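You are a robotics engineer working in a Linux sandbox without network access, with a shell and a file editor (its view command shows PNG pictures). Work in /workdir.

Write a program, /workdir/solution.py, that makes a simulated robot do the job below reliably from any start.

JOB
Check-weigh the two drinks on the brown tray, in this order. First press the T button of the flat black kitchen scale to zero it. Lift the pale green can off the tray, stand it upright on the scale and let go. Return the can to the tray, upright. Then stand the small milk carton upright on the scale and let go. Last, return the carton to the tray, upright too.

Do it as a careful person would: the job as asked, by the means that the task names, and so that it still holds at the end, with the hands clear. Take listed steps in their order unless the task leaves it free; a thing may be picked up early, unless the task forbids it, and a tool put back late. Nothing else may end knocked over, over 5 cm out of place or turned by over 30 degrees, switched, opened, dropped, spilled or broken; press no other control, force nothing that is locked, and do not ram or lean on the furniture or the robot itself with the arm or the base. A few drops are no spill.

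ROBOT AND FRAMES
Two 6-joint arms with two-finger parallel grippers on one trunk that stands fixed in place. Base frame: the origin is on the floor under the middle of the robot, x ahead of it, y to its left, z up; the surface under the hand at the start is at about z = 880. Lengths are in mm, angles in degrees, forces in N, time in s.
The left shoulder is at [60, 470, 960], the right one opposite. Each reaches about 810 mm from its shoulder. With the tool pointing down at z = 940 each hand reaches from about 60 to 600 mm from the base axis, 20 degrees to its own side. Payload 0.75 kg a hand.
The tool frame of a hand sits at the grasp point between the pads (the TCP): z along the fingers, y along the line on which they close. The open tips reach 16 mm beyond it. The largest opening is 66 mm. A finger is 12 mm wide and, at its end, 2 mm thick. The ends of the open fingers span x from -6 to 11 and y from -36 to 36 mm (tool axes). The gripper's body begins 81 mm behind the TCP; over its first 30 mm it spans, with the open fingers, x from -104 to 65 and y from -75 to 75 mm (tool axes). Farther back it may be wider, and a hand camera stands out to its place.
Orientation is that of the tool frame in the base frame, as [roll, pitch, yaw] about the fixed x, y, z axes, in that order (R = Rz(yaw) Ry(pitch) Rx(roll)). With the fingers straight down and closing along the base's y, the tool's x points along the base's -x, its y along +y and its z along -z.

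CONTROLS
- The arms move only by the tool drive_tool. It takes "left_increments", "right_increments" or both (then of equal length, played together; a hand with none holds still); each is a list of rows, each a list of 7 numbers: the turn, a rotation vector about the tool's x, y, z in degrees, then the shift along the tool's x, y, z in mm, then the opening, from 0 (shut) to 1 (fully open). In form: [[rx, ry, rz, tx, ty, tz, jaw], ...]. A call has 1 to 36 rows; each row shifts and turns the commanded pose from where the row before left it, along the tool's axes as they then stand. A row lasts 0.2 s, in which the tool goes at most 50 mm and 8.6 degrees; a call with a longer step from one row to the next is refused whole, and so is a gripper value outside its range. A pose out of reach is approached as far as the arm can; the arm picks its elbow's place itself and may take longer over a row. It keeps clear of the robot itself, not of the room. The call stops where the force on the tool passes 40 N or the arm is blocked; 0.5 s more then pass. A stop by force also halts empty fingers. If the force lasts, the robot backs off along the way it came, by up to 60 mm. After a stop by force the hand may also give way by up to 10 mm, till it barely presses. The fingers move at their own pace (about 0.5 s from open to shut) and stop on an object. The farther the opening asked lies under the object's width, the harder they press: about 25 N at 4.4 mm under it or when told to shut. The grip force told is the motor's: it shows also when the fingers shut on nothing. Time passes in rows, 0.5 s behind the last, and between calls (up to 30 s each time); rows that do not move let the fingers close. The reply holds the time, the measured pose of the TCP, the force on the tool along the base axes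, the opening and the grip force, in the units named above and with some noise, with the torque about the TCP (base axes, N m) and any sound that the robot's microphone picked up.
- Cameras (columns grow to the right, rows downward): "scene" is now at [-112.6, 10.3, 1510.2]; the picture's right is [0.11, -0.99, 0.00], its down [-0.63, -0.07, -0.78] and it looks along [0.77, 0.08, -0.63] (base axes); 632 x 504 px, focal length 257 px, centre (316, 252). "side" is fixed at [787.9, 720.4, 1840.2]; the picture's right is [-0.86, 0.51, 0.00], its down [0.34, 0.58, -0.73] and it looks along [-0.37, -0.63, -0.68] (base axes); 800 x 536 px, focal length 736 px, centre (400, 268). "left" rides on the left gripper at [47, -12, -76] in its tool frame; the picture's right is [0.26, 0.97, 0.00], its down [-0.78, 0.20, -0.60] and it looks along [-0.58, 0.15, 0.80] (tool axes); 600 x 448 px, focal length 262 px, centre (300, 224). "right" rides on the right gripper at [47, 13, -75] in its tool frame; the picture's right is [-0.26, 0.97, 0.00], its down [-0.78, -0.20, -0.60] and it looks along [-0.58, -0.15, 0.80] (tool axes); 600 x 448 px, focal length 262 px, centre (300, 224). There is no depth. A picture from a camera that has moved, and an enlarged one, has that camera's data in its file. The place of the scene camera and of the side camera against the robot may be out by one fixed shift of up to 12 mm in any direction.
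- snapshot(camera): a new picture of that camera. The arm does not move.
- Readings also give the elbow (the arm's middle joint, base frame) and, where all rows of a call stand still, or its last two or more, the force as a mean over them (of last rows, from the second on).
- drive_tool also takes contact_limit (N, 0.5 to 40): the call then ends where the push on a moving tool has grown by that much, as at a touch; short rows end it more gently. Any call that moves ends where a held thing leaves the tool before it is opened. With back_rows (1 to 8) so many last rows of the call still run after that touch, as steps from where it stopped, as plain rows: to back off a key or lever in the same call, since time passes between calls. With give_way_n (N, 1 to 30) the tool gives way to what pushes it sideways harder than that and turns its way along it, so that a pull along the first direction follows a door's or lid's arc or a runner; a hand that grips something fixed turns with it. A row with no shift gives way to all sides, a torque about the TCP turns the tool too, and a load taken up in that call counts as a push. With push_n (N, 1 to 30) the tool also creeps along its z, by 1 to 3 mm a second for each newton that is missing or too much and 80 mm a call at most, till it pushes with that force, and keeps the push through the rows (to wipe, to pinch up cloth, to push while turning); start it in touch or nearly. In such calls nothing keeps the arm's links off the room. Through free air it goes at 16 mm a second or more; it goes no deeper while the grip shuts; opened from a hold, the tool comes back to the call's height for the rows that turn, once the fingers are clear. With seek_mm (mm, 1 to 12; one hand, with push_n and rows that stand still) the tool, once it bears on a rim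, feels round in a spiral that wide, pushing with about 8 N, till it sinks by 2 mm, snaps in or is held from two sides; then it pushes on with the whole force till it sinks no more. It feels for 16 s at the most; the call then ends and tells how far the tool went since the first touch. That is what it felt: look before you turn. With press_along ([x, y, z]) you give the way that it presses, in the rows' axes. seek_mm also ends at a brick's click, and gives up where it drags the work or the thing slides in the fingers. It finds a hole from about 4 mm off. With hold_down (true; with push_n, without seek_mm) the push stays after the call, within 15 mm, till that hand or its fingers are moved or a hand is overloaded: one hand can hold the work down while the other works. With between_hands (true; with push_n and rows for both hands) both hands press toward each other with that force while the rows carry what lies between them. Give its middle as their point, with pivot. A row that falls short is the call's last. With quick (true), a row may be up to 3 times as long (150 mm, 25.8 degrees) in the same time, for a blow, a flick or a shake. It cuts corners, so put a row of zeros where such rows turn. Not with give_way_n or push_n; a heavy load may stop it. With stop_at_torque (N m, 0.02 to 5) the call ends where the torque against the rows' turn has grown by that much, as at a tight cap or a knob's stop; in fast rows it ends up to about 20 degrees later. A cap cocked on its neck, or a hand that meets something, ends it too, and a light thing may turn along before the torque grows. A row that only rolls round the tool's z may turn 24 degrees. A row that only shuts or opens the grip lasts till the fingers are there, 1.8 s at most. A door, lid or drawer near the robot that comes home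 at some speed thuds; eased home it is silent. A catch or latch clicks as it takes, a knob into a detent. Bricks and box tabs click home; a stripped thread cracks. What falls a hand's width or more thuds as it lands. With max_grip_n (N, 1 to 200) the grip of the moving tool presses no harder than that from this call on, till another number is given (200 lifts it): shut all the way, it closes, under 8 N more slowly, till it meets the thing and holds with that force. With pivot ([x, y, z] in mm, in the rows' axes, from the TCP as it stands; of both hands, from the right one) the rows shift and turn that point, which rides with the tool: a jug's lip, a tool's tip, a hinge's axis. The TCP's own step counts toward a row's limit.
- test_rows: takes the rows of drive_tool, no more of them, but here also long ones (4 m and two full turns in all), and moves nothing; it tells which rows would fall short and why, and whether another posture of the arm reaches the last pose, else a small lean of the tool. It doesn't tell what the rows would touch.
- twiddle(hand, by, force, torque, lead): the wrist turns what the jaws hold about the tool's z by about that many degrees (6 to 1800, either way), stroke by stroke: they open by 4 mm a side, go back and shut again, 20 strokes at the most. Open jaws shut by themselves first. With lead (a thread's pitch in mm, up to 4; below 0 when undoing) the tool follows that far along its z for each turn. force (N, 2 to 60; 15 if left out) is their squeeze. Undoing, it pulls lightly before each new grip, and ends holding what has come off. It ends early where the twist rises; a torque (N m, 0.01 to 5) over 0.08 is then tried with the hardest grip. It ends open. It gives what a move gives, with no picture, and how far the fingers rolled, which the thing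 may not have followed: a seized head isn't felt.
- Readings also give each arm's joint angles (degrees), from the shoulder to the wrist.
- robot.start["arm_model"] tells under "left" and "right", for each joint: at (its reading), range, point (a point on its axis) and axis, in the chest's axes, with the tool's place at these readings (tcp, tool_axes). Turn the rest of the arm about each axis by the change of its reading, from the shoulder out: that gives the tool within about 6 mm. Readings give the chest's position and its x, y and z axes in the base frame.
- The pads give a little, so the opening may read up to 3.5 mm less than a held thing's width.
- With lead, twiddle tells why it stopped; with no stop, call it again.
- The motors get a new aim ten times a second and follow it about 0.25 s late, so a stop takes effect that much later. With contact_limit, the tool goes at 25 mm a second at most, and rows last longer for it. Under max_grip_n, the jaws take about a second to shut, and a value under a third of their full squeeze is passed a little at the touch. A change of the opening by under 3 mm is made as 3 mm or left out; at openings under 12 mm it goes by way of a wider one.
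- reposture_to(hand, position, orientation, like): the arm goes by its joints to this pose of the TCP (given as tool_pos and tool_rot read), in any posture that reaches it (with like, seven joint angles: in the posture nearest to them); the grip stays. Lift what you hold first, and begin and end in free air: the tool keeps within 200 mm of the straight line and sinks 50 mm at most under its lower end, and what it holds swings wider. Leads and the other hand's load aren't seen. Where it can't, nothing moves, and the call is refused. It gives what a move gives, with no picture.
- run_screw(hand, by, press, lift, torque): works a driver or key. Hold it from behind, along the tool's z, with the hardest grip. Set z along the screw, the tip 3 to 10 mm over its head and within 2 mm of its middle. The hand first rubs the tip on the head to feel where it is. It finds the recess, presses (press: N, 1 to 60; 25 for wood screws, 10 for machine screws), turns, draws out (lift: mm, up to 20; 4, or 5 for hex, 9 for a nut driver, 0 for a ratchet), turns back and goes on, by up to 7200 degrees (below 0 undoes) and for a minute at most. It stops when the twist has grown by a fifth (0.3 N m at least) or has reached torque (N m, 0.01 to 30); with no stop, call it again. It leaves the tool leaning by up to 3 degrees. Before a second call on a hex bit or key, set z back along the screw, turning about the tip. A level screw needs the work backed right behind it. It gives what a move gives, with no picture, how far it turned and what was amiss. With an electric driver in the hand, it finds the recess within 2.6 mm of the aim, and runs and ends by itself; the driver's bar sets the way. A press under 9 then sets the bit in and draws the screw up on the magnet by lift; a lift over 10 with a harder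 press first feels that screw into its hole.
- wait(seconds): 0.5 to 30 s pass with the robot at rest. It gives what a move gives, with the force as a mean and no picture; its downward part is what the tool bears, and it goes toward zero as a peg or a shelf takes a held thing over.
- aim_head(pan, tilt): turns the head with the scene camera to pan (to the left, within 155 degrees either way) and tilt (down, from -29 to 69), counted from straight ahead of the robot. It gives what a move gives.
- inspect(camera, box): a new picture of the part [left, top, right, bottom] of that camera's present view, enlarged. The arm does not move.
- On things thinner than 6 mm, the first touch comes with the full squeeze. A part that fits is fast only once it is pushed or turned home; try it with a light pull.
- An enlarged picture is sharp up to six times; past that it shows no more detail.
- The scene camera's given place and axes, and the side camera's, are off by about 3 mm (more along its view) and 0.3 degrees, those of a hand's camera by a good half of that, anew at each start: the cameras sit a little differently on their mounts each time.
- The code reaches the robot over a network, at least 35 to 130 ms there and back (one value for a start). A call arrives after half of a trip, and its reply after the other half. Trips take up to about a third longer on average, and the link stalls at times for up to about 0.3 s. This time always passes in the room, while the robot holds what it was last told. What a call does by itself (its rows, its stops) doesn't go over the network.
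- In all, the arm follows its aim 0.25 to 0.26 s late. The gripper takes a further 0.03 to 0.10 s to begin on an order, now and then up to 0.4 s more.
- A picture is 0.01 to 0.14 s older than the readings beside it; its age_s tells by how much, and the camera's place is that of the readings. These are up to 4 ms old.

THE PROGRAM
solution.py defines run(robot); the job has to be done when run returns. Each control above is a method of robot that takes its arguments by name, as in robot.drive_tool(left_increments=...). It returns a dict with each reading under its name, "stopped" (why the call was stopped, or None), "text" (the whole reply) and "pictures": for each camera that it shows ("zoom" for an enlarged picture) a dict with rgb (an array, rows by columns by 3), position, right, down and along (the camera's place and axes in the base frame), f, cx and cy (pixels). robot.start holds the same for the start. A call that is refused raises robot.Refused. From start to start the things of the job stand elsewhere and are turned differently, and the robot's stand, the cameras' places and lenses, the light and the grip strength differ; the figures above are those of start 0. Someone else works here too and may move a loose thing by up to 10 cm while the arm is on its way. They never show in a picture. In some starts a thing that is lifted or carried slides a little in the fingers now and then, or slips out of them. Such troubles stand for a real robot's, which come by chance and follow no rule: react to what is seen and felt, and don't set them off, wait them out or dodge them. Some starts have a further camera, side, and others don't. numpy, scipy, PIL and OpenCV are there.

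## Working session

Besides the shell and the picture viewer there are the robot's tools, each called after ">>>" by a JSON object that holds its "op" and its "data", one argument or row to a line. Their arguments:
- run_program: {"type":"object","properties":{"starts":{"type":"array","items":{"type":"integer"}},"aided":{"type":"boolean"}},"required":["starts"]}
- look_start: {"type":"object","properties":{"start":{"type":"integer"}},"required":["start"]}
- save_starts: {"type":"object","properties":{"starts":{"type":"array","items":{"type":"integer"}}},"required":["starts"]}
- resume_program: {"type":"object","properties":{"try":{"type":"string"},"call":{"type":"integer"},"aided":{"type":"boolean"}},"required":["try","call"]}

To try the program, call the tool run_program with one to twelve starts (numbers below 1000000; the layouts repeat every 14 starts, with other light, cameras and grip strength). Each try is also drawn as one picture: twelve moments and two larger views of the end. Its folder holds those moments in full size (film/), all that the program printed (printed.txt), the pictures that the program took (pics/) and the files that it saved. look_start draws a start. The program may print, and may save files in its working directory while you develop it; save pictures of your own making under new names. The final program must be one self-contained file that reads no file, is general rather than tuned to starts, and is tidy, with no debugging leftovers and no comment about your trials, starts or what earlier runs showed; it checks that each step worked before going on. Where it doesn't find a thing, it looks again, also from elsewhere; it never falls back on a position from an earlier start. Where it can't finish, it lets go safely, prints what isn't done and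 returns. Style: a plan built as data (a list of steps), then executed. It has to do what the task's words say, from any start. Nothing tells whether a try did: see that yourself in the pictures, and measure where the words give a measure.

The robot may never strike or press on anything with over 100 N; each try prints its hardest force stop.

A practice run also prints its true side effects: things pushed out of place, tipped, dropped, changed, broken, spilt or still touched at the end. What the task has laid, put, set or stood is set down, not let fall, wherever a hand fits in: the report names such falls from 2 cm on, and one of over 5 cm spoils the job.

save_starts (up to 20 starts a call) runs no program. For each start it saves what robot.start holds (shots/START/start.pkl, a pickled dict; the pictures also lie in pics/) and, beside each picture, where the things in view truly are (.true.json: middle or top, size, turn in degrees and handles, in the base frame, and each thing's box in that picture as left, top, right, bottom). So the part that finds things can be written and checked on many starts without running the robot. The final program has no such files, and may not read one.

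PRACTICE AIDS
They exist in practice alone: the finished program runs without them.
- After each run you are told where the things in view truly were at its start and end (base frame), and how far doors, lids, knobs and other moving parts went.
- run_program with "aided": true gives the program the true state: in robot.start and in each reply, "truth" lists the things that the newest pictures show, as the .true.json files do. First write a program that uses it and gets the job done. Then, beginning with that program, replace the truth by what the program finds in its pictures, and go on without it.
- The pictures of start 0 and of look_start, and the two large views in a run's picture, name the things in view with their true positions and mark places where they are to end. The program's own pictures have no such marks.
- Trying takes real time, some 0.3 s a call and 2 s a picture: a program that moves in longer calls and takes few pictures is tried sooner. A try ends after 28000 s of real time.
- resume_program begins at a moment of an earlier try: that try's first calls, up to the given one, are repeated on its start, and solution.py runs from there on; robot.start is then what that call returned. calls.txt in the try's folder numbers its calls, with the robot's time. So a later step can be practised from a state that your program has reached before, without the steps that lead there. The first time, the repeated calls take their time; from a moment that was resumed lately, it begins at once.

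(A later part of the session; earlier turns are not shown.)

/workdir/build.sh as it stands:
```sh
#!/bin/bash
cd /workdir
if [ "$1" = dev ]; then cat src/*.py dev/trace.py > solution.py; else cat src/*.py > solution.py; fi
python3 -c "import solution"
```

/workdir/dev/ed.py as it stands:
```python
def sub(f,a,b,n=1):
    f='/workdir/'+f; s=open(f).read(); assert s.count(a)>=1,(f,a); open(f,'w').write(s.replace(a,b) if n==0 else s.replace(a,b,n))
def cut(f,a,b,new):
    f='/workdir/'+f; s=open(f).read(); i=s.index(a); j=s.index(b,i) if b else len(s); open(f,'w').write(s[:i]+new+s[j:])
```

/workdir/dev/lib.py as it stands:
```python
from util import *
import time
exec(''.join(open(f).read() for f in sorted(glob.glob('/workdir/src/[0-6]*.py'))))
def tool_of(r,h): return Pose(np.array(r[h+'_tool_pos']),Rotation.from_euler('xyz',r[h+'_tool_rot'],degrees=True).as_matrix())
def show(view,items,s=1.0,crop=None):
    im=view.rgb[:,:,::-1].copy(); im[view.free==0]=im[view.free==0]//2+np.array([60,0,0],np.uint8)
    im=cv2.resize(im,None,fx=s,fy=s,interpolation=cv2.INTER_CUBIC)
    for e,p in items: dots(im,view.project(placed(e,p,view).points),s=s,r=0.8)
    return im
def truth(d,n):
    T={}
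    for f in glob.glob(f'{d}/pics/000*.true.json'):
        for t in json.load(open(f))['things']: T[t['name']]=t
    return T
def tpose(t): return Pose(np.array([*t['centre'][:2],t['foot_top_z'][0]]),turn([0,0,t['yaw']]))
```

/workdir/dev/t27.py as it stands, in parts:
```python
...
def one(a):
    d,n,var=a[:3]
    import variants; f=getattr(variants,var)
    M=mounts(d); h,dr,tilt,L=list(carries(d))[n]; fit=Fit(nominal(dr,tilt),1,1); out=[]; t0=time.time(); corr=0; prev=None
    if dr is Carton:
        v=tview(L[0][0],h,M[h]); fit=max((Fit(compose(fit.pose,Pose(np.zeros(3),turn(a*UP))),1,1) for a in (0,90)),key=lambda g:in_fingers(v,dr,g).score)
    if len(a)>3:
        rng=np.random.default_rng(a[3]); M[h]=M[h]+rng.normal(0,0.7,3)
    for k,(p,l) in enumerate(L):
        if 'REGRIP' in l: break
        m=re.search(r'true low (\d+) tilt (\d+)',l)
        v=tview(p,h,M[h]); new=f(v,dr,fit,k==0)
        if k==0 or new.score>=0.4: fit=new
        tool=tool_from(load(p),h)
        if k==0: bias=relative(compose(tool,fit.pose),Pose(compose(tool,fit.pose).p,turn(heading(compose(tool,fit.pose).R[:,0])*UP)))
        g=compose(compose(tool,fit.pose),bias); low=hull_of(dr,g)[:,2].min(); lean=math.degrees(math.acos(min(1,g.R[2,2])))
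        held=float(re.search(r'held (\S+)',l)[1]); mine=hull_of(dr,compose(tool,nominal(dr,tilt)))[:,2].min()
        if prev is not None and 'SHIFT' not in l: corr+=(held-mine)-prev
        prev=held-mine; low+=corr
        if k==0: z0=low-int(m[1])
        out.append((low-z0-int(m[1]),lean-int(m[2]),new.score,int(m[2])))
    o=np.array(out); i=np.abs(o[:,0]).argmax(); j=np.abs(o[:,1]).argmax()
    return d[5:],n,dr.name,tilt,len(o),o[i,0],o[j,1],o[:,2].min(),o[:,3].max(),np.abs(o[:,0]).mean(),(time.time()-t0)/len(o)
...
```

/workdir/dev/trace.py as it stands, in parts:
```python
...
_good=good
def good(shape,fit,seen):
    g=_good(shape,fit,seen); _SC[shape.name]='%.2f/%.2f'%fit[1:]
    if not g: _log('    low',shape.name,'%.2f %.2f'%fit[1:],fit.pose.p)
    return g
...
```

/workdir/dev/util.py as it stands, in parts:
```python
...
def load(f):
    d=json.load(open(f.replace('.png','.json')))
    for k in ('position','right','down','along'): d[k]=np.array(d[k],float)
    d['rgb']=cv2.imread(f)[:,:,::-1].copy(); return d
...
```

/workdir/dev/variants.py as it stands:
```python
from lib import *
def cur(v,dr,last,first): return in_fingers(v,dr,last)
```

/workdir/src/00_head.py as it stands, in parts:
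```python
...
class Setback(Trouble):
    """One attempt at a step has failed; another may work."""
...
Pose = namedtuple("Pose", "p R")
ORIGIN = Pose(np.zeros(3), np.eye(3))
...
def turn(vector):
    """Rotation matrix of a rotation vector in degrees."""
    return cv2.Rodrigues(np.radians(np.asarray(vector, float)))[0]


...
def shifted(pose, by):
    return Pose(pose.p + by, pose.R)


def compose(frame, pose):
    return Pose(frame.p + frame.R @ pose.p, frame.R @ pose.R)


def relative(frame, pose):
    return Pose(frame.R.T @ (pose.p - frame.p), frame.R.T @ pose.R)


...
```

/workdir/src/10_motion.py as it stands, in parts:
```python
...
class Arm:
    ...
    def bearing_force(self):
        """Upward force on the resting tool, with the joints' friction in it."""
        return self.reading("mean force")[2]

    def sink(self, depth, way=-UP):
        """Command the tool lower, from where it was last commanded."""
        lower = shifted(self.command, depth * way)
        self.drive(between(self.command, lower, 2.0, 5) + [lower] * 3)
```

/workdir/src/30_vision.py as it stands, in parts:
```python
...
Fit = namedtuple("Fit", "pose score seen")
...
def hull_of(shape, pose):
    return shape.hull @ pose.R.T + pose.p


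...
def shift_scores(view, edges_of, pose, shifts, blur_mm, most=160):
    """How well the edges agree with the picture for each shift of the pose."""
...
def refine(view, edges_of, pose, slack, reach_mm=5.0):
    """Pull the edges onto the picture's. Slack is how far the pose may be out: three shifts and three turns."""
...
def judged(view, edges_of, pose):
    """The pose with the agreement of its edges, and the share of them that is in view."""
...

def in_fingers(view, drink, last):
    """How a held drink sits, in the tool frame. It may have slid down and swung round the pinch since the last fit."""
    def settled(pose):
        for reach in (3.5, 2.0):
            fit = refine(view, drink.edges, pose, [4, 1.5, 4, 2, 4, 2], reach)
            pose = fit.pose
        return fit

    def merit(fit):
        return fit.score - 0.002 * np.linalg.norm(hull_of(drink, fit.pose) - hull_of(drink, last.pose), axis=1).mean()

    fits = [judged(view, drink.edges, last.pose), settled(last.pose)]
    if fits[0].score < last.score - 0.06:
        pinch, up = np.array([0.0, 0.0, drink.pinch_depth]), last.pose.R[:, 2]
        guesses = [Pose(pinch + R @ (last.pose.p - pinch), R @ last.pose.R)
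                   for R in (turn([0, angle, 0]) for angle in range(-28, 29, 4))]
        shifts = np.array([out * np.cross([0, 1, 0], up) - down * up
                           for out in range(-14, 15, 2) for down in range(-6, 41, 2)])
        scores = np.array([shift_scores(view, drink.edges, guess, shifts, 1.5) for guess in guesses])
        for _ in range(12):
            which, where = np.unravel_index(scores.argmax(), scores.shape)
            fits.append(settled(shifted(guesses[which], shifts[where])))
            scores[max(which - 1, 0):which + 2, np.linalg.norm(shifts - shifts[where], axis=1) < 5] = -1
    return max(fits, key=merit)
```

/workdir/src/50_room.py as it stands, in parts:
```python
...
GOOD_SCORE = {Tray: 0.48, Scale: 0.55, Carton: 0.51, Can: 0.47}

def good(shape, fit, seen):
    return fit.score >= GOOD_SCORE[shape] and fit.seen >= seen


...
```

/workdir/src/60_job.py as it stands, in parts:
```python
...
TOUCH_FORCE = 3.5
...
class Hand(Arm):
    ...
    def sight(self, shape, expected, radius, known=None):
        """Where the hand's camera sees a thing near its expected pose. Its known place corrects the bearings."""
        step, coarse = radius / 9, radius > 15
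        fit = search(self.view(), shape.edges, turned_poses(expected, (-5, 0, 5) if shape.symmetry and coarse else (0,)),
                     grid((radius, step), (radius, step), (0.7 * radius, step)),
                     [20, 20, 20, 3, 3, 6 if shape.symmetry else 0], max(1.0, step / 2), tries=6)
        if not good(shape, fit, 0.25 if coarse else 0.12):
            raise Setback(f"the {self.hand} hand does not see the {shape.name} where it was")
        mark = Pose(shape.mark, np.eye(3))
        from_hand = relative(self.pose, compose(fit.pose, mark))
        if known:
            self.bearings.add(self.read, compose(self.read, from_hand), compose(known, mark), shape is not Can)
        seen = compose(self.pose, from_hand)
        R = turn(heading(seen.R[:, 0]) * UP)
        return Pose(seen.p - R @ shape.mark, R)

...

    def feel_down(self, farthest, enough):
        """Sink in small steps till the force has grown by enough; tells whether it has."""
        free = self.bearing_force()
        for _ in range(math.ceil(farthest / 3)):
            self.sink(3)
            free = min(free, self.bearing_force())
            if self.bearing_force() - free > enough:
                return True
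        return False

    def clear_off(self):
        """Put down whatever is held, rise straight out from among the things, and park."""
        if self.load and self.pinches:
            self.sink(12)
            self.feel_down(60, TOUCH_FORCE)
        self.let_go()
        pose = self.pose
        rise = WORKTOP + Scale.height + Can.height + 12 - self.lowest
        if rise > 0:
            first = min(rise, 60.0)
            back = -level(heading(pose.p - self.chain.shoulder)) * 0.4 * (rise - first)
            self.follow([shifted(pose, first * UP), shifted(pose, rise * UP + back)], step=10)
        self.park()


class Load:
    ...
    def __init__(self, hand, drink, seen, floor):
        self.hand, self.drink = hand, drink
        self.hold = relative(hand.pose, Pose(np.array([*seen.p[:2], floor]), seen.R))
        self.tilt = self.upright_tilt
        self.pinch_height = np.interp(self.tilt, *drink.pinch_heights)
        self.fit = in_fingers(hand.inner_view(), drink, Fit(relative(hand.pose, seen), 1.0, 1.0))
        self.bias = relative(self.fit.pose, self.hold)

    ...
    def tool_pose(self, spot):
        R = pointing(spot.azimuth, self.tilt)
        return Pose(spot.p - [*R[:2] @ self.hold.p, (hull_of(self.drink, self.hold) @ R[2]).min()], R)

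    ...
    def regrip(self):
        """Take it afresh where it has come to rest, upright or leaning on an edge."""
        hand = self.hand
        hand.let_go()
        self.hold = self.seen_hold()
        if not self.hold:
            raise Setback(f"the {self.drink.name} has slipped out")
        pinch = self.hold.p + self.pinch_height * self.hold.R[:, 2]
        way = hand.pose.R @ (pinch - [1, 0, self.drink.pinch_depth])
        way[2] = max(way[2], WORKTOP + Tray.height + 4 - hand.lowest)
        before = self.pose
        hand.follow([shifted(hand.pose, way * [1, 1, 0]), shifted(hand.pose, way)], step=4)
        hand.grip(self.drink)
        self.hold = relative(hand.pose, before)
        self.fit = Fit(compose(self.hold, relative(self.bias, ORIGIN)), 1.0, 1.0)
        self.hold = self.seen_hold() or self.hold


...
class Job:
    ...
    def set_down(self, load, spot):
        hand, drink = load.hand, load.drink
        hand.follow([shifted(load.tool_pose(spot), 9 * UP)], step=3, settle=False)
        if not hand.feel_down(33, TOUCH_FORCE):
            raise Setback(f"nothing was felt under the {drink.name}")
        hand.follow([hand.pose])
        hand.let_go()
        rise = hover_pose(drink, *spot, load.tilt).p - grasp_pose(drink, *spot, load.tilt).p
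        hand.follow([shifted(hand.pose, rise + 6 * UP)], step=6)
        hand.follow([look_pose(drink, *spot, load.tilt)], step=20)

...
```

```bash
cd /workdir && cat >> dev/variants.py <<'E'
def make(always=False,use_seen=0.0,rise_pen=0.0,stay=0.0,unrise=False):
    def f(view,drink,last,first):
        def settled(pose):
            for reach in (3.5, 2.0):
                fit = refine(view, drink.edges, pose, [4, 1.5, 4, 2, 4, 2], reach)
                pose = fit.pose
            return fit
        up=last.pose.R[:,2]
        def merit(fit):
            moves=hull_of(drink, fit.pose) - hull_of(drink, last.pose)
            return fit.score*min(1,fit.seen/last.seen)**(0 if first else use_seen) - 0.002 * np.linalg.norm(moves, axis=1).mean() - (0 if first else rise_pen*max(0,(moves@up).mean()-1)) + (stay if fit is fits[0] and not first else 0)
        fits = [judged(view, drink.edges, last.pose), settled(last.pose)]
        if always or fits[0].score < last.score - 0.06:
            pinch = np.array([0.0, 0.0, drink.pinch_depth])
            guesses = [Pose(pinch + R @ (last.pose.p - pinch), R @ last.pose.R)
                       for R in (turn([0, angle, 0]) for angle in range(-28, 29, 4))]
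            shifts = np.array([out * np.cross([0, 1, 0], up) - down * up
                               for out in range(-14, 15, 2) for down in range(-6, 41, 2)])
            scores = np.array([shift_scores(view, drink.edges, guess, shifts, 1.5) for guess in guesses])
            for _ in range(12):
                which, where = np.unravel_index(scores.argmax(), scores.shape)
                fits.append(settled(shifted(guesses[which], shifts[where])))
                scores[max(which - 1, 0):which + 2, np.linalg.norm(shifts - shifts[where], axis=1) < 5] = -1
        return max(fits, key=merit)
    return f
wide=make(True)
wide_s=make(True,1.0)
wide_sr=make(True,1.0,0.01)
wide_srs=make(True,1.0,0.01,0.02)
wide_h=make(True,0.5,0.01,0.02)
E
for v in wide wide_s wide_sr wide_srs; do N=1 python3 dev/t27.py $v can; done
```

```text
022_start104 c0 can 74 n18  worst low +10 lean +4  min score 0.51  max true tilt 5
022_start110 c0 can 74 n18  worst low -56 lean +57  min score 0.61  max true tilt 1
022_start111 c1 can 48 n19  worst low +6 lean +6  min score 0.56  max true tilt 4
022_start114 c0 can 74 n20  worst low +9 lean +2  min score 0.54  max true tilt 15
022_start114 c2 can 48 n18  worst low +11 lean +3  min score 0.54  max true tilt 2
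022_start116 c0 can 62 n21  worst low +4 lean +2  min score 0.58  max true tilt 6
wide 33 mean|low| 1.73 mean worst low 4.3 lean 3.7 t 0.34
022_start104 c0 can 74 n18  worst low -4 lean -4  min score 0.40  max true tilt 5
022_start110 c0 can 74 n18  worst low -56 lean +57  min score 0.61  max true tilt 1
022_start111 c1 can 48 n19  worst low +6 lean +6  min score 0.56  max true tilt 4
022_start114 c0 can 74 n20  worst low +9 lean +2  min score 0.54  max true tilt 15
022_start116 c0 can 62 n21  worst low +4 lean +2  min score 0.58  max true tilt 6
wide_s 33 mean|low| 1.63 mean worst low 3.8 lean 3.7 t 0.33
022_start104 c0 can 74 n18  worst low -4 lean -4  min score 0.40  max true tilt 5
022_start111 c1 can 48 n19  worst low +6 lean +6  min score 0.56  max true tilt 4
022_start114 c0 can 74 n20  worst low +10 lean -1  min score 0.52  max true tilt 15
022_start116 c0 can 62 n21  worst low +4 lean +2  min score 0.58  max true tilt 6
wide_sr 33 mean|low| 0.96 mean worst low 2.1 lean 2.0 t 0.34
022_start104 c0 can 74 n18  worst low -5 lean +5  min score 0.51  max true tilt 5
022_start111 c1 can 48 n19  worst low +4 lean +3  min score 0.58  max true tilt 4
022_start114 c0 can 74 n20  worst low +3 lean +4  min score 0.49  max true tilt 15
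022_start116 c0 can 62 n21  worst low +4 lean +2  min score 0.58  max true tilt 6
wide_srs 33 mean|low| 0.85 mean worst low 1.9 lean 1.9 t 0.33
```

```bash
cd /workdir && python3 - <<'E'
import sys; sys.path.insert(0,'dev')
from ed import *
cut('src/30_vision.py',"def in_fingers(",None,'''def in_fingers(view, drink, last):
    """How a held drink sits, in the tool frame. It may have slid down and swung round the pinch since the last fit."""
    def settled(pose):
        for reach in (3.5, 2.0):
            fit = refine(view, drink.edges, pose, [4, 1.5, 4, 2, 4, 2], reach)
            pose = fit.pose
        return fit

    def merit(fit):
        """Edges that leave the picture count against a fit; so does any move, and an upward one most."""
        moves = hull_of(drink, fit.pose) - hull_of(drink, last.pose)
        doubt = 0.02 * (fit is not stayed) + 0.002 * np.linalg.norm(moves, axis=1).mean()
        return fit.score * min(1.0, fit.seen / last.seen) - doubt - 0.01 * max(0.0, (moves @ up).mean() - 1)

    stayed, up = judged(view, drink.edges, last.pose), last.pose.R[:, 2]
    fits = [stayed, settled(last.pose)]
    if stayed.score < last.score - 0.04:
        pinch = np.array([0.0, 0.0, drink.pinch_depth])
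        guesses = [Pose(pinch + R @ (last.pose.p - pinch), R @ last.pose.R)
                   for R in (turn([0, angle, 0]) for angle in range(-28, 29, 4))]
        shifts = np.array([out * np.cross([0, 1, 0], up) - down * up
                           for out in range(-14, 15, 2) for down in range(-6, 41, 2)])
        scores = np.array([shift_scores(view, drink.edges, guess, shifts, 1.5) for guess in guesses])
        for _ in range(12):
            which, where = np.unravel_index(scores.argmax(), scores.shape)
            fits.append(settled(shifted(guesses[which], shifts[where])))
            scores[max(which - 1, 0):which + 2, np.linalg.norm(shifts - shifts[where], axis=1) < 5] = -1
    return max(fits, key=merit)
''')
E
cat >> dev/variants.py <<'E'
def curw(v,dr,last,first): return in_fingers(v,dr,Fit(last.pose,1.0,last.seen))
E
N=4 python3 dev/t27.py cur can; N=2 python3 dev/t27.py cur carton;  N=2 python3 dev/t27.py curw can
```

```text
022_start103 c1 can 48 n15  worst low +5 lean +2  min score 0.47  max true tilt 1
022_start103 c1 can 48 n15  worst low +5 lean +2  min score 0.47  max true tilt 1
022_start103 c1 can 48 n15  worst low +5 lean +2  min score 0.47  max true tilt 1
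022_start104 c0 can 74 n18  worst low +5 lean -4  min score 0.40  max true tilt 5
022_start104 c0 can 74 n18  worst low -6 lean -3  min score 0.42  max true tilt 5
022_start104 c0 can 74 n18  worst low -5 lean +4  min score 0.51  max true tilt 5
022_start104 c0 can 74 n18  worst low -5 lean +7  min score 0.47  max true tilt 5
022_start110 c0 can 74 n18  worst low -4 lean +3  min score 0.49  max true tilt 1
022_start111 c1 can 48 n19  worst low +4 lean +3  min score 0.58  max true tilt 4
022_start111 c1 can 48 n19  worst low +4 lean +3  min score 0.58  max true tilt 4
022_start111 c1 can 48 n19  worst low -6 lean +6  min score 0.58  max true tilt 4
022_start111 c1 can 48 n19  worst low -4 lean +5  min score 0.56  max true tilt 4
022_start114 c0 can 74 n20  worst low -3 lean -2  min score 0.44  max true tilt 15
022_start114 c0 can 74 n20  worst low -3 lean -2  min score 0.44  max true tilt 15
022_start114 c0 can 74 n20  worst low -3 lean -2  min score 0.44  max true tilt 15
022_start114 c0 can 74 n20  worst low -6 lean +2  min score 0.43  max true tilt 15
022_start114 c3 can 55 n18  worst low -3 lean +2  min score 0.40  max true tilt 1
022_start116 c0 can 62 n21  worst low +6 lean -3  min score 0.58  max true tilt 6
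022_start116 c0 can 62 n21  worst low +5 lean -3  min score 0.58  max true tilt 6
022_start116 c0 can 62 n21  worst low +4 lean +2  min score 0.58  max true tilt 6
022_start116 c0 can 62 n21  worst low +6 lean -3  min score 0.58  max true tilt 6
022_start116 c1 can 55 n16  worst low -8 lean +4  min score 0.52  max true tilt 1
022_start117 c1 can 48 n16  worst low -6 lean +3  min score 0.50  max true tilt 1
022_start82 c1 can 55 n17  worst low +5 lean +4  min score 0.36  max true tilt 1
022_start82 c1 can 55 n17  worst low +1 lean +4  min score 0.36  max true tilt 1
022_start82 c1 can 55 n17  worst low +2 lean +5  min score 0.38  max true tilt 1
022_start82 c1 can 55 n17  worst low +3 lean +4  min score 0.35  max true tilt 1
cur 132 mean|low| 1.06 mean worst low 2.2 lean 2.1 t 0.10
021_start2 c2 carton 62 n24  worst low +2 lean +1  min score 0.52  max true tilt 27
021_start2 c2 carton 62 n24  worst low -1 lean +1  min score 0.52  max true tilt 27
021_start2 c3 carton 62 n8  worst low -2 lean +1  min score 0.57  max true tilt 27
021_start2 c3 carton 62 n8  worst low -1 lean +1  min score 0.56  max true tilt 27
022_start104 c3 carton 62 n31  worst low +5 lean +1  min score 0.58  max true tilt 3
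022_start104 c3 carton 62 n31  worst low +5 lean +1  min score 0.58  max true tilt 3
022_start118 c2 carton 62 n37  worst low +6 lean -3  min score 0.60  max true tilt 3
022_start118 c2 carton 62 n37  worst low +6 lean -3  min score 0.60  max true tilt 3
022_start82 c4 carton 62 n32  worst low +6 lean +2  min score 0.59  max true tilt 3
022_start82 c4 carton 62 n32  worst low +6 lean +2  min score 0.59  max true tilt 3
cur 64 mean|low| 0.98 mean worst low 2.3 lean 1.3 t 0.14
022_start103 c1 can 48 n15  worst low +5 lean +2  min score 0.47  max true tilt 1
022_start103 c1 can 48 n15  worst low +5 lean +2  min score 0.47  max true tilt 1
022_start104 c0 can 74 n18  worst low -5 lean +5  min score 0.51  max true tilt 5
022_start111 c1 can 48 n19  worst low +4 lean +3  min score 0.58  max true tilt 4
022_start111 c1 can 48 n19  worst low +4 lean +3  min score 0.58  max true tilt 4
022_start112 c1 can 48 n19  worst low -5 lean +2  min score 0.53  max true tilt 0
022_start114 c0 can 74 n20  worst low +3 lean +4  min score 0.49  max true tilt 15
022_start114 c0 can 74 n20  worst low +3 lean +4  min score 0.49  max true tilt 15
022_start116 c0 can 62 n21  worst low +4 lean +2  min score 0.58  max true tilt 6
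022_start116 c0 can 62 n21  worst low +4 lean +2  min score 0.58  max true tilt 6
022_start82 c1 can 55 n17  worst low +5 lean +4  min score 0.36  max true tilt 1
022_start82 c1 can 55 n17  worst low +1 lean +4  min score 0.36  max true tilt 1
curw 66 mean|low| 0.94 mean worst low 2.1 lean 2.0 t 0.35
```

```bash
cd /workdir && sed -i 's/Fit(nominal(dr,tilt),1,1)/Fit(nominal(dr,tilt),1,0.5)/; s/turn(a\*UP))),1,1)/turn(a*UP))),1,0.5)/' dev/t27.py && N=4 python3 dev/t27.py cur can
```

```text
022_start104 c0 can 74 n18  worst low +5 lean -4  min score 0.40  max true tilt 5
022_start104 c0 can 74 n18  worst low -6 lean -3  min score 0.42  max true tilt 5
022_start104 c0 can 74 n18  worst low -5 lean +4  min score 0.51  max true tilt 5
022_start104 c0 can 74 n18  worst low -5 lean +7  min score 0.47  max true tilt 5
022_start110 c0 can 74 n18  worst low -4 lean +3  min score 0.49  max true tilt 1
022_start111 c1 can 48 n19  worst low +4 lean +3  min score 0.58  max true tilt 4
022_start111 c1 can 48 n19  worst low +4 lean +3  min score 0.58  max true tilt 4
022_start111 c1 can 48 n19  worst low -6 lean +6  min score 0.58  max true tilt 4
022_start111 c1 can 48 n19  worst low -4 lean +5  min score 0.56  max true tilt 4
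022_start114 c0 can 74 n20  worst low -3 lean -2  min score 0.44  max true tilt 15
022_start114 c0 can 74 n20  worst low -3 lean -2  min score 0.44  max true tilt 15
022_start114 c0 can 74 n20  worst low -3 lean -2  min score 0.44  max true tilt 15
022_start114 c0 can 74 n20  worst low -6 lean +2  min score 0.43  max true tilt 15
022_start114 c3 can 55 n18  worst low -3 lean +2  min score 0.40  max true tilt 1
022_start116 c0 can 62 n21  worst low +6 lean -3  min score 0.58  max true tilt 6
022_start116 c0 can 62 n21  worst low +5 lean -3  min score 0.58  max true tilt 6
022_start116 c0 can 62 n21  worst low +4 lean +2  min score 0.58  max true tilt 6
022_start116 c0 can 62 n21  worst low +6 lean -3  min score 0.58  max true tilt 6
022_start116 c1 can 55 n16  worst low -8 lean +4  min score 0.52  max true tilt 1
022_start82 c1 can 55 n17  worst low +3 lean +4  min score 0.35  max true tilt 1
cur 132 mean|low| 1.01 mean worst low 2.1 lean 2.0 t 0.10
```

```bash
cd /workdir && python3 - <<'E'
import sys; sys.path.insert(0,'dev')
from ed import *
f='src/60_job.py'
sub('src/30_vision.py','def in_fingers(','''def expected_fit(pose):
    """A stand-in for the last fit of a drink that has only just been gripped."""
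    return Fit(pose, 1.0, 0.5)


def in_fingers(''')
sub(f,"Fit(relative(hand.pose, seen), 1.0, 1.0)","expected_fit(relative(hand.pose, seen))")
sub(f,"Fit(compose(self.hold, relative(self.bias, ORIGIN)), 1.0, 1.0)","expected_fit(compose(self.hold, relative(self.bias, ORIGIN)))")
cut(f,"    def feel_down(","    def clear_off(",'''    def feel_down(self, depth):
        """Sink in small steps till the force grows, or till the hand is lower by depth."""
        free, deepest = self.bearing_force(), self.pose.p[2] - depth
        for _ in range(math.ceil(depth / 3) + 6):
            self.sink(3)
            free = min(free, self.bearing_force())
            if self.bearing_force() - free > TOUCH_FORCE or self.pose.p[2] < deepest:
                break

''')
sub(f,"self.feel_down(60, TOUCH_FORCE)","self.feel_down(30)")
sub(f,'''        if not hand.feel_down(33, TOUCH_FORCE):
            raise Setback(f"nothing was felt under the {drink.name}")
''','''        hand.feel_down(hand.pose.p[2] - load.tool_pose(spot).p[2] + 7)
''')
sub(f,"if not good(shape, fit, 0.25 if coarse else 0.12):","if not good(shape, fit, 0.25 if coarse else 0.12, leeway=0.05):")
sub('src/50_room.py','''def good(shape, fit, seen):
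    return fit.score >= GOOD_SCORE[shape] and''','''def good(shape, fit, seen, leeway=0.0):
    return fit.score >= GOOD_SCORE[shape] - leeway and''')
sub('dev/trace.py',"def good(shape,fit,seen):\n    g=_good(shape,fit,seen)","def good(shape,fit,seen,**k):\n    g=_good(shape,fit,seen,**k)")
E
./build.sh dev
```

```text
(no output)
```

>>> {"op": "run_program", "data": {
  "starts": [200,201,202,203,204,205,206,207,208,209,210,211]
}}

```text
start 200: the program ran to its end; ended at 498 s after 370 calls; force stops 0; side effects: none; picture: runs/023_start200/film.png
truly, at the start (base frame, mm): kitchen scale tare button middle [345.0, -69.0, 899.0], slid to -0.0 (shut 0.0, open 2.0); empty soda can middle [480.0, 120.0, 945.0], turned -90.0 degrees; kitchen scale middle [392.0, -160.0, 889.0], turned 175.0 degrees; mess tray middle [480.0, 170.0, 890.0], turned 0.0 degrees; chocolate milk carton middle [480.0, 250.0, 933.0], turned -90.0 degrees
truly, at the end (base frame, mm): kitchen scale tare button middle [294.0, -38.0, 899.0], slid to -0.0 (shut 0.0, open 2.0); empty soda can middle [481.0, 100.0, 945.0], turned -93.0 degrees; kitchen scale middle [344.0, -127.0, 889.0], turned 177.0 degrees; mess tray middle [480.0, 170.0, 890.0], turned 0.0 degrees; chocolate milk carton middle [482.0, 237.0, 933.0], turned -94.0 degrees; orange middle [366.0, -609.0, 921.0], turned -101.0 degrees; orange middle [440.0, -628.0, 919.0], turned -52.0 degrees; orange middle [354.0, -685.0, 918.0], turned -39.0 degrees
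truly, parts that move: kitchen scale tare button slides from 0 (shut) to 2 (open) mm: -0 at the start, -0 to 2 on the way, -0 at the end; third island back left drawer slides from 0 (shut) to 260 (open) mm: 0 at the start, 0 to 0 on the way, 0 at the end
Trying again: the right hand does not see the scale where it was.

start 201: the program ran to its end; ended at 442 s after 329 calls; force stops 0; side effects: none; picture: runs/023_start201/film.png
truly, at the start (base frame, mm): kitchen scale tare button middle [357.0, -57.0, 899.0], slid to -0.0 (shut 0.0, open 2.0); empty soda can middle [480.0, 70.0, 945.0], turned -90.0 degrees; kitchen scale middle [413.0, -142.0, 889.0], turned -179.0 degrees; mess tray middle [480.0, 120.0, 890.0], turned 0.0 degrees; chocolate milk carton middle [480.0, 200.0, 933.0], turned -90.0 degrees
truly, at the end (base frame, mm): kitchen scale tare button middle [357.0, -57.0, 899.0], slid to -0.0 (shut 0.0, open 2.0); empty soda can middle [483.0, 57.0, 945.0], turned -106.0 degrees; kitchen scale middle [413.0, -142.0, 889.0], turned -179.0 degrees; mess tray middle [480.0, 120.0, 890.0], turned 0.0 degrees; chocolate milk carton middle [483.0, 187.0, 933.0], turned -99.0 degrees; orange middle [366.0, -660.0, 921.0], turned -101.0 degrees; salad spinner crank middle [284.0, 750.0, 947.0], turned to 0.0 degrees (shut 0.0, open 360.0); orange middle [440.0, -678.0, 919.0], turned -52.0 degrees; orange middle [354.0, -735.0, 918.0], turned -39.0 degrees
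truly, parts that move: kitchen scale tare button slides from 0 (shut) to 2 (open) mm: -0 at the start, -0 to 2 on the way, -0 at the end; salad spinner crank turns from 0 (shut) to 360 (open) degrees: 0 at the start, 0 to 0 on the way, 0 at the end

start 202: the program ran to its end; ended at 512 s after 396 calls; force stops 0; side effects: none; picture: runs/023_start202/film.png
truly, at the start (base frame, mm): kitchen scale tare button middle [386.0, -205.0, 899.0], slid to -0.0 (shut 0.0, open 2.0); empty soda can middle [530.0, 120.0, 945.0], turned -90.0 degrees; kitchen scale middle [483.0, -172.0, 889.0], turned -104.0 degrees; mess tray middle [530.0, 170.0, 890.0], turned 0.0 degrees; chocolate milk carton middle [530.0, 250.0, 933.0], turned -90.0 degrees
truly, at the end (base frame, mm): kitchen scale tare button middle [387.0, -205.0, 899.0], slid to -0.0 (shut 0.0, open 2.0); empty soda can middle [643.0, 234.0, 945.0], turned -59.0 degrees; kitchen scale middle [483.0, -172.0, 889.0], turned -104.0 degrees; mess tray middle [530.0, 170.0, 890.0], turned 0.0 degrees; chocolate milk carton middle [414.0, 105.0, 933.0], turned -122.0 degrees; orange middle [416.0, -610.0, 921.0], turned -101.0 degrees; orange middle [404.0, -685.0, 918.0], turned -39.0 degrees; orange middle [490.0, -628.0, 919.0], turned -52.0 degrees
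truly, parts that move: kitchen scale tare button slides from 0 (shut) to 2 (open) mm: -0 at the start, -0 to 2 on the way, -0 at the end; third island back left drawer slides from 0 (shut) to 260 (open) mm: 0 at the start, 0 to 0 on the way, 0 at the end; bread bin lid turns from 0 (shut) to 78 (open) degrees: -0 at the start, -0 to -0 on the way, -0 at the end; scale platter slides from -1 (shut) to 16 (open) mm: -0 at the start, -0 to -0 on the way, -0 at the end

start 203: the program ran to its end; ended at 415 s after 309 calls; force stops 0; side effects: none; picture: runs/023_start203/film.png
truly, at the start (base frame, mm): kitchen scale tare button middle [445.0, -100.0, 899.0], slid to -0.0 (shut 0.0, open 2.0); empty soda can middle [480.0, 20.0, 945.0], turned -90.0 degrees; kitchen scale middle [478.0, -197.0, 889.0], turned 166.0 degrees; mess tray middle [480.0, 70.0, 890.0], turned 0.0 degrees; chocolate milk carton middle [480.0, 150.0, 933.0], turned -90.0 degrees; orange middle [366.0, -709.0, 921.0], turned -101.0 degrees; orange middle [354.0, -785.0, 918.0], turned -39.0 degrees; orange middle [440.0, -728.0, 919.0], turned -52.0 degrees; orange middle [356.0, -882.0, 920.0], turned -171.0 degrees; orange middle [451.0, -808.0, 919.0], turned 135.0 degrees; orange crate middle [440.0, -870.0, 935.0], turned -94.0 degrees; orange middle [453.0, -880.0, 920.0], turned 53.0 degrees; orange middle [336.0, -954.0, 919.0], turned 124.0 degrees; orange middle [543.0, -717.0, 921.0], turned 125.0 degrees; orange middle [440.0, -965.0, 920.0], turned -141.0 degrees; orange middle [340.0, -1040.0, 921.0], turned -107.0 degrees
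truly, at the end (base frame, mm): kitchen scale tare button middle [445.0, -100.0, 899.0], slid to -0.0 (shut 0.0, open 2.0); empty soda can middle [489.0, 25.0, 945.0], turned -140.0 degrees; kitchen scale middle [478.0, -197.0, 889.0], turned 166.0 degrees; mess tray middle [480.0, 70.0, 890.0], turned 0.0 degrees; chocolate milk carton middle [391.0, 95.0, 933.0], turned -145.0 degrees; salad spinner crank middle [284.0, 700.0, 947.0], turned to 0.0 degrees (shut 0.0, open 360.0); orange middle [366.0, -709.0, 921.0], turned -101.0 degrees
truly, parts that move: kitchen scale tare button slides from 0 (shut) to 2 (open) mm: -0 at the start, -0 to 2 on the way, -0 at the end; salad spinner crank turns from 0 (shut) to 360 (open) degrees: 0 at the start, 0 to 0 on the way, 0 at the end; bread bin lid turns from 0 (shut) to 78 (open) degrees: -0 at the start, -0 to -0 on the way, -0 at the end

start 204: the program ran to its end; ended at 444 s after 344 calls; force stops 0; side effects: none; picture: runs/023_start204/film.png
truly, at the start (base frame, mm): kitchen scale tare button middle [338.0, -125.0, 899.0], slid to -0.0 (shut 0.0, open 2.0); empty soda can middle [480.0, 120.0, 945.0], turned -90.0 degrees; kitchen scale middle [440.0, -114.0, 889.0], turned -117.0 degrees; mess tray middle [480.0, 170.0, 890.0], turned 0.0 degrees; chocolate milk carton middle [480.0, 250.0, 933.0], turned -90.0 degrees
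truly, at the end (base frame, mm): kitchen scale tare button middle [289.0, -95.0, 899.0], slid to -0.0 (shut 0.0, open 2.0); empty soda can middle [469.0, 121.0, 945.0], turned -92.0 degrees; kitchen scale middle [391.0, -86.0, 889.0], turned -118.0 degrees; mess tray middle [480.0, 170.0, 890.0], turned 0.0 degrees; chocolate milk carton middle [482.0, 239.0, 933.0], turned -140.0 degrees; orange middle [366.0, -609.0, 921.0], turned -101.0 degrees; orange middle [354.0, -685.0, 918.0], turned -39.0 degrees; orange middle [440.0, -628.0, 919.0], turned -52.0 degrees
truly, parts that move: kitchen scale tare button slides from 0 (shut) to 2 (open) mm: -0 at the start, -0 to 2 on the way, -0 at the end; bread bin lid turns from 0 (shut) to 78 (open) degrees: -0 at the start, -0 to -0 on the way, -0 at the end
Trying again: the right hand does not see the scale where it was.

start 205: the program ran to its end; ended at 500 s after 376 calls; force stops 0; side effects: none; picture: runs/023_start205/film.png
truly, at the start (base frame, mm): kitchen scale tare button middle [410.0, -364.0, 899.0], slid to -0.0 (shut 0.0, open 2.0); empty soda can middle [480.0, 20.0, 945.0], turned -90.0 degrees; kitchen scale middle [387.0, -265.0, 889.0], turned -20.0 degrees; mess tray middle [480.0, 70.0, 890.0], turned 0.0 degrees; chocolate milk carton middle [480.0, 150.0, 933.0], turned -90.0 degrees
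truly, at the end (base frame, mm): kitchen scale tare button middle [410.0, -364.0, 899.0], slid to -0.0 (shut 0.0, open 2.0); empty soda can middle [481.0, 25.0, 945.0], turned -88.0 degrees; kitchen scale middle [387.0, -265.0, 889.0], turned -20.0 degrees; mess tray middle [480.0, 70.0, 890.0], turned 0.0 degrees; chocolate milk carton middle [375.0, 119.0, 933.0], turned -42.0 degrees; salad spinner crank middle [284.0, 700.0, 947.0], turned to 0.0 degrees (shut 0.0, open 360.0); orange middle [366.0, -709.0, 921.0], turned -101.0 degrees
truly, parts that move: kitchen scale tare button slides from 0 (shut) to 2 (open) mm: -0 at the start, -0 to 2 on the way, -0 at the end; salad spinner crank turns from 0 (shut) to 360 (open) degrees: 0 at the start, 0 to 0 on the way, 0 at the end; salad spinner lid turns from 0 (shut) to 105 (open) degrees: -0 at the start, -0 to -0 on the way, -0 at the end; third island back left drawer slides from 0 (shut) to 260 (open) mm: 0 at the start, 0 to 0 on the way, 0 at the end; bread bin lid turns from 0 (shut) to 78 (open) degrees: -0 at the start, -0 to -0 on the way, -0 at the end

start 206: the program ran to its end; ended at 454 s after 339 calls; force stops 0; side effects: none; picture: runs/023_start206/film.png
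truly, at the start (base frame, mm): kitchen scale tare button middle [429.0, -57.0, 899.0], slid to -0.0 (shut 0.0, open 2.0); empty soda can middle [480.0, 120.0, 945.0], turned -90.0 degrees; kitchen scale middle [352.0, -124.0, 889.0], turned 98.0 degrees; mess tray middle [480.0, 170.0, 890.0], turned 0.0 degrees; chocolate milk carton middle [480.0, 250.0, 933.0], turned -90.0 degrees
truly, at the end (base frame, mm): kitchen scale tare button middle [429.0, -57.0, 899.0], slid to -0.0 (shut 0.0, open 2.0); empty soda can middle [484.0, 102.0, 945.0], turned -92.0 degrees; kitchen scale middle [352.0, -124.0, 889.0], turned 98.0 degrees; mess tray middle [480.0, 170.0, 890.0], turned 0.0 degrees; chocolate milk carton middle [484.0, 238.0, 933.0], turned -143.0 degrees; orange middle [366.0, -610.0, 921.0], turned -101.0 degrees; orange middle [440.0, -628.0, 919.0], turned -52.0 degrees; orange middle [354.0, -685.0, 918.0], turned -39.0 degrees
truly, parts that move: kitchen scale tare button slides from 0 (shut) to 2 (open) mm: -0 at the start, -0 to 2 on the way, -0 at the end

start 207: the program ran to its end; ended at 470 s after 360 calls; force stops 0; side effects: none; picture: runs/023_start207/film.png
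truly, at the start (base frame, mm): kitchen scale tare button middle [393.0, -222.0, 899.0], slid to -0.0 (shut 0.0, open 2.0); empty soda can middle [480.0, 120.0, 945.0], turned -90.0 degrees; kitchen scale middle [459.0, -144.0, 889.0], turned -73.0 degrees; mess tray middle [480.0, 170.0, 890.0], turned 0.0 degrees; chocolate milk carton middle [480.0, 250.0, 933.0], turned -90.0 degrees
truly, at the end (base frame, mm): kitchen scale tare button middle [393.0, -222.0, 899.0], slid to -0.0 (shut 0.0, open 2.0); empty soda can middle [447.0, 108.0, 945.0], turned -73.0 degrees; kitchen scale middle [459.0, -144.0, 889.0], turned -73.0 degrees; mess tray middle [480.0, 170.0, 890.0], turned 0.0 degrees; chocolate milk carton middle [425.0, 235.0, 933.0], turned -83.0 degrees; orange middle [366.0, -609.0, 921.0], turned -101.0 degrees; orange middle [354.0, -685.0, 918.0], turned -39.0 degrees; orange middle [440.0, -628.0, 919.0], turned -52.0 degrees
truly, parts that move: kitchen scale tare button slides from 0 (shut) to 2 (open) mm: -0 at the start, -0 to 2 on the way, -0 at the end; bread bin lid turns from 0 (shut) to 78 (open) degrees: -0 at the start, -0 to -0 on the way, -0 at the end; third island back left drawer slides from 0 (shut) to 260 (open) mm: 0 at the start, 0 to 0 on the way, 0 at the end

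start 208: the program ran to its end; ended at 484 s after 371 calls; force stops 0; side effects: none; picture: runs/023_start208/film.png
truly, at the start (base frame, mm): kitchen scale tare button middle [557.0, -240.0, 899.0], slid to -0.0 (shut 0.0, open 2.0); empty soda can middle [530.0, 120.0, 945.0], turned -90.0 degrees; kitchen scale middle [472.0, -184.0, 889.0], turned 24.0 degrees; mess tray middle [530.0, 170.0, 890.0], turned 0.0 degrees; chocolate milk carton middle [530.0, 250.0, 933.0], turned -90.0 degrees; orange middle [404.0, -685.0, 918.0], turned -39.0 degrees; orange middle [406.0, -782.0, 920.0], turned -171.0 degrees; orange middle [416.0, -610.0, 921.0], turned -101.0 degrees; orange middle [385.0, -854.0, 919.0], turned 124.0 degrees; orange middle [501.0, -708.0, 919.0], turned 135.0 degrees; orange crate middle [490.0, -770.0, 935.0], turned -94.0 degrees; orange middle [490.0, -628.0, 919.0], turned -52.0 degrees; orange middle [503.0, -780.0, 920.0], turned 53.0 degrees; orange middle [490.0, -865.0, 920.0], turned -141.0 degrees; orange middle [390.0, -941.0, 921.0], turned -107.0 degrees; orange middle [592.0, -617.0, 921.0], turned 125.0 degrees
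truly, at the end (base frame, mm): kitchen scale tare button middle [557.0, -240.0, 899.0], slid to -0.0 (shut 0.0, open 2.0); empty soda can middle [446.0, 105.0, 945.0], turned -160.0 degrees; kitchen scale middle [472.0, -184.0, 889.0], turned 24.0 degrees; mess tray middle [530.0, 170.0, 890.0], turned 0.0 degrees; chocolate milk carton middle [438.0, 234.0, 933.0], turned -83.0 degrees; orange middle [416.0, -610.0, 921.0], turned -101.0 degrees; orange middle [404.0, -685.0, 918.0], turned -39.0 degrees; orange middle [490.0, -628.0, 919.0], turned -52.0 degrees
truly, parts that move: kitchen scale tare button slides from 0 (shut) to 2 (open) mm: -0 at the start, -0 to 2 on the way, -0 at the end; third island back left drawer slides from 0 (shut) to 260 (open) mm: 0 at the start, 0 to 0 on the way, 0 at the end; bread bin lid turns from 0 (shut) to 78 (open) degrees: -0 at the start, -0 to -0 on the way, -0 at the end

start 209: the program ran to its end; ended at 522 s after 385 calls; force stops 0; side effects: none; picture: runs/023_start209/film.png
truly, at the start (base frame, mm): kitchen scale tare button middle [340.0, -243.0, 899.0], slid to -0.0 (shut 0.0, open 2.0); empty soda can middle [480.0, 20.0, 945.0], turned -90.0 degrees; kitchen scale middle [442.0, -252.0, 889.0], turned -128.0 degrees; mess tray middle [480.0, 70.0, 890.0], turned 0.0 degrees; chocolate milk carton middle [480.0, 150.0, 933.0], turned -90.0 degrees
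truly, at the end (base frame, mm): kitchen scale tare button middle [340.0, -243.0, 899.0], slid to -0.0 (shut 0.0, open 2.0); empty soda can middle [489.0, 25.0, 945.0], turned -105.0 degrees; kitchen scale middle [442.0, -252.0, 889.0], turned -128.0 degrees; mess tray middle [480.0, 70.0, 890.0], turned 0.0 degrees; chocolate milk carton middle [389.0, 143.0, 933.0], turned -131.0 degrees; salad spinner crank middle [284.0, 700.0, 947.0], turned to 0.0 degrees (shut 0.0, open 360.0); orange middle [366.0, -710.0, 921.0], turned -101.0 degrees
truly, parts that move: kitchen scale tare button slides from 0 (shut) to 2 (open) mm: -0 at the start, -0 to 2 on the way, -0 at the end; salad spinner crank turns from 0 (shut) to 360 (open) degrees: 0 at the start, 0 to 0 on the way, 0 at the end; third island back left drawer slides from 0 (shut) to 260 (open) mm: 0 at the start, 0 to 0 on the way, 0 at the end; bread bin lid turns from 0 (shut) to 78 (open) degrees: -0 at the start, -0 to -0 on the way, -0 at the end

start 210: the program ran to its end; ended at 469 s after 351 calls; force stops 0; side effects: none; picture: runs/023_start210/film.png
truly, at the start (base frame, mm): kitchen scale tare button middle [359.0, -286.0, 899.0], slid to -0.0 (shut 0.0, open 2.0); empty soda can middle [480.0, 70.0, 945.0], turned -90.0 degrees; kitchen scale middle [375.0, -185.0, 889.0], turned -42.0 degrees; mess tray middle [480.0, 120.0, 890.0], turned 0.0 degrees; chocolate milk carton middle [480.0, 200.0, 933.0], turned -90.0 degrees
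truly, at the end (base frame, mm): kitchen scale tare button middle [359.0, -286.0, 899.0], slid to -0.0 (shut 0.0, open 2.0); empty soda can middle [487.0, 56.0, 945.0], turned -109.0 degrees; kitchen scale middle [375.0, -185.0, 889.0], turned -42.0 degrees; mess tray middle [480.0, 120.0, 890.0], turned 0.0 degrees; chocolate milk carton middle [467.0, 191.0, 933.0], turned -85.0 degrees; orange middle [366.0, -659.0, 921.0], turned -101.0 degrees; salad spinner crank middle [284.0, 750.0, 947.0], turned to 0.0 degrees (shut 0.0, open 360.0); orange middle [440.0, -678.0, 919.0], turned -52.0 degrees; orange middle [354.0, -735.0, 918.0], turned -39.0 degrees
truly, parts that move: kitchen scale tare button slides from 0 (shut) to 2 (open) mm: -0 at the start, -0 to 2 on the way, -0 at the end; salad spinner crank turns from 0 (shut) to 360 (open) degrees: 0 at the start, 0 to 0 on the way, 0 at the end; third island back left drawer slides from 0 (shut) to 260 (open) mm: 0 at the start, 0 to 0 on the way, 0 at the end; scale platter slides from -1 (shut) to 16 (open) mm: -0 at the start, -0 to -0 on the way, -0 at the end
Trying again: the right hand does not see the can where it was.

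start 211: the program ran to its end; ended at 259 s after 190 calls; force stops 0; side effects: soda can tipped; soda can was dropped, not set down; empty soda can was let fall 5 cm into its place; picture: runs/023_start211/film.png
truly, at the start (base frame, mm): kitchen scale tare button middle [436.0, -251.0, 899.0], slid to -0.0 (shut 0.0, open 2.0); empty soda can middle [480.0, 120.0, 945.0], turned -90.0 degrees; kitchen scale middle [374.0, -170.0, 889.0], turned 5.0 degrees; mess tray middle [480.0, 170.0, 890.0], turned 0.0 degrees; chocolate milk carton middle [480.0, 250.0, 933.0], turned -90.0 degrees
truly, at the end (base frame, mm): kitchen scale tare button middle [522.0, -297.0, 899.0], slid to -0.0 (shut 0.0, open 2.0); empty soda can middle [491.0, 155.0, 935.0], turned -70.0 degrees; kitchen scale middle [461.0, -215.0, 889.0], turned 4.0 degrees; mess tray middle [480.0, 170.0, 890.0], turned 0.0 degrees; chocolate milk carton middle [480.0, 250.0, 933.0], turned -90.0 degrees; orange middle [366.0, -610.0, 921.0], turned -101.0 degrees; orange middle [440.0, -628.0, 919.0], turned -52.0 degrees; orange middle [354.0, -685.0, 918.0], turned -39.0 degrees
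truly, parts that move: kitchen scale tare button slides from 0 (shut) to 2 (open) mm: -0 at the start, -0 to 2 on the way, -0 at the end; third island back left drawer slides from 0 (shut) to 260 (open) mm: 0 at the start, 0 to 0 on the way, 0 at the end; bread bin lid turns from 0 (shut) to 78 (open) degrees: -0 at the start, -0 to -0 on the way, -0 at the end
Trying again: the right hand does not see the scale where it was.
Trying again: there is no good place left to set the can down.
Stopped: the can cannot be found standing upright. Not done: stand the can on the scale and let go; return the can to the tray; stand the carton on the scale and let go; return the carton to the tray; check that both drinks stand on the tray.
```

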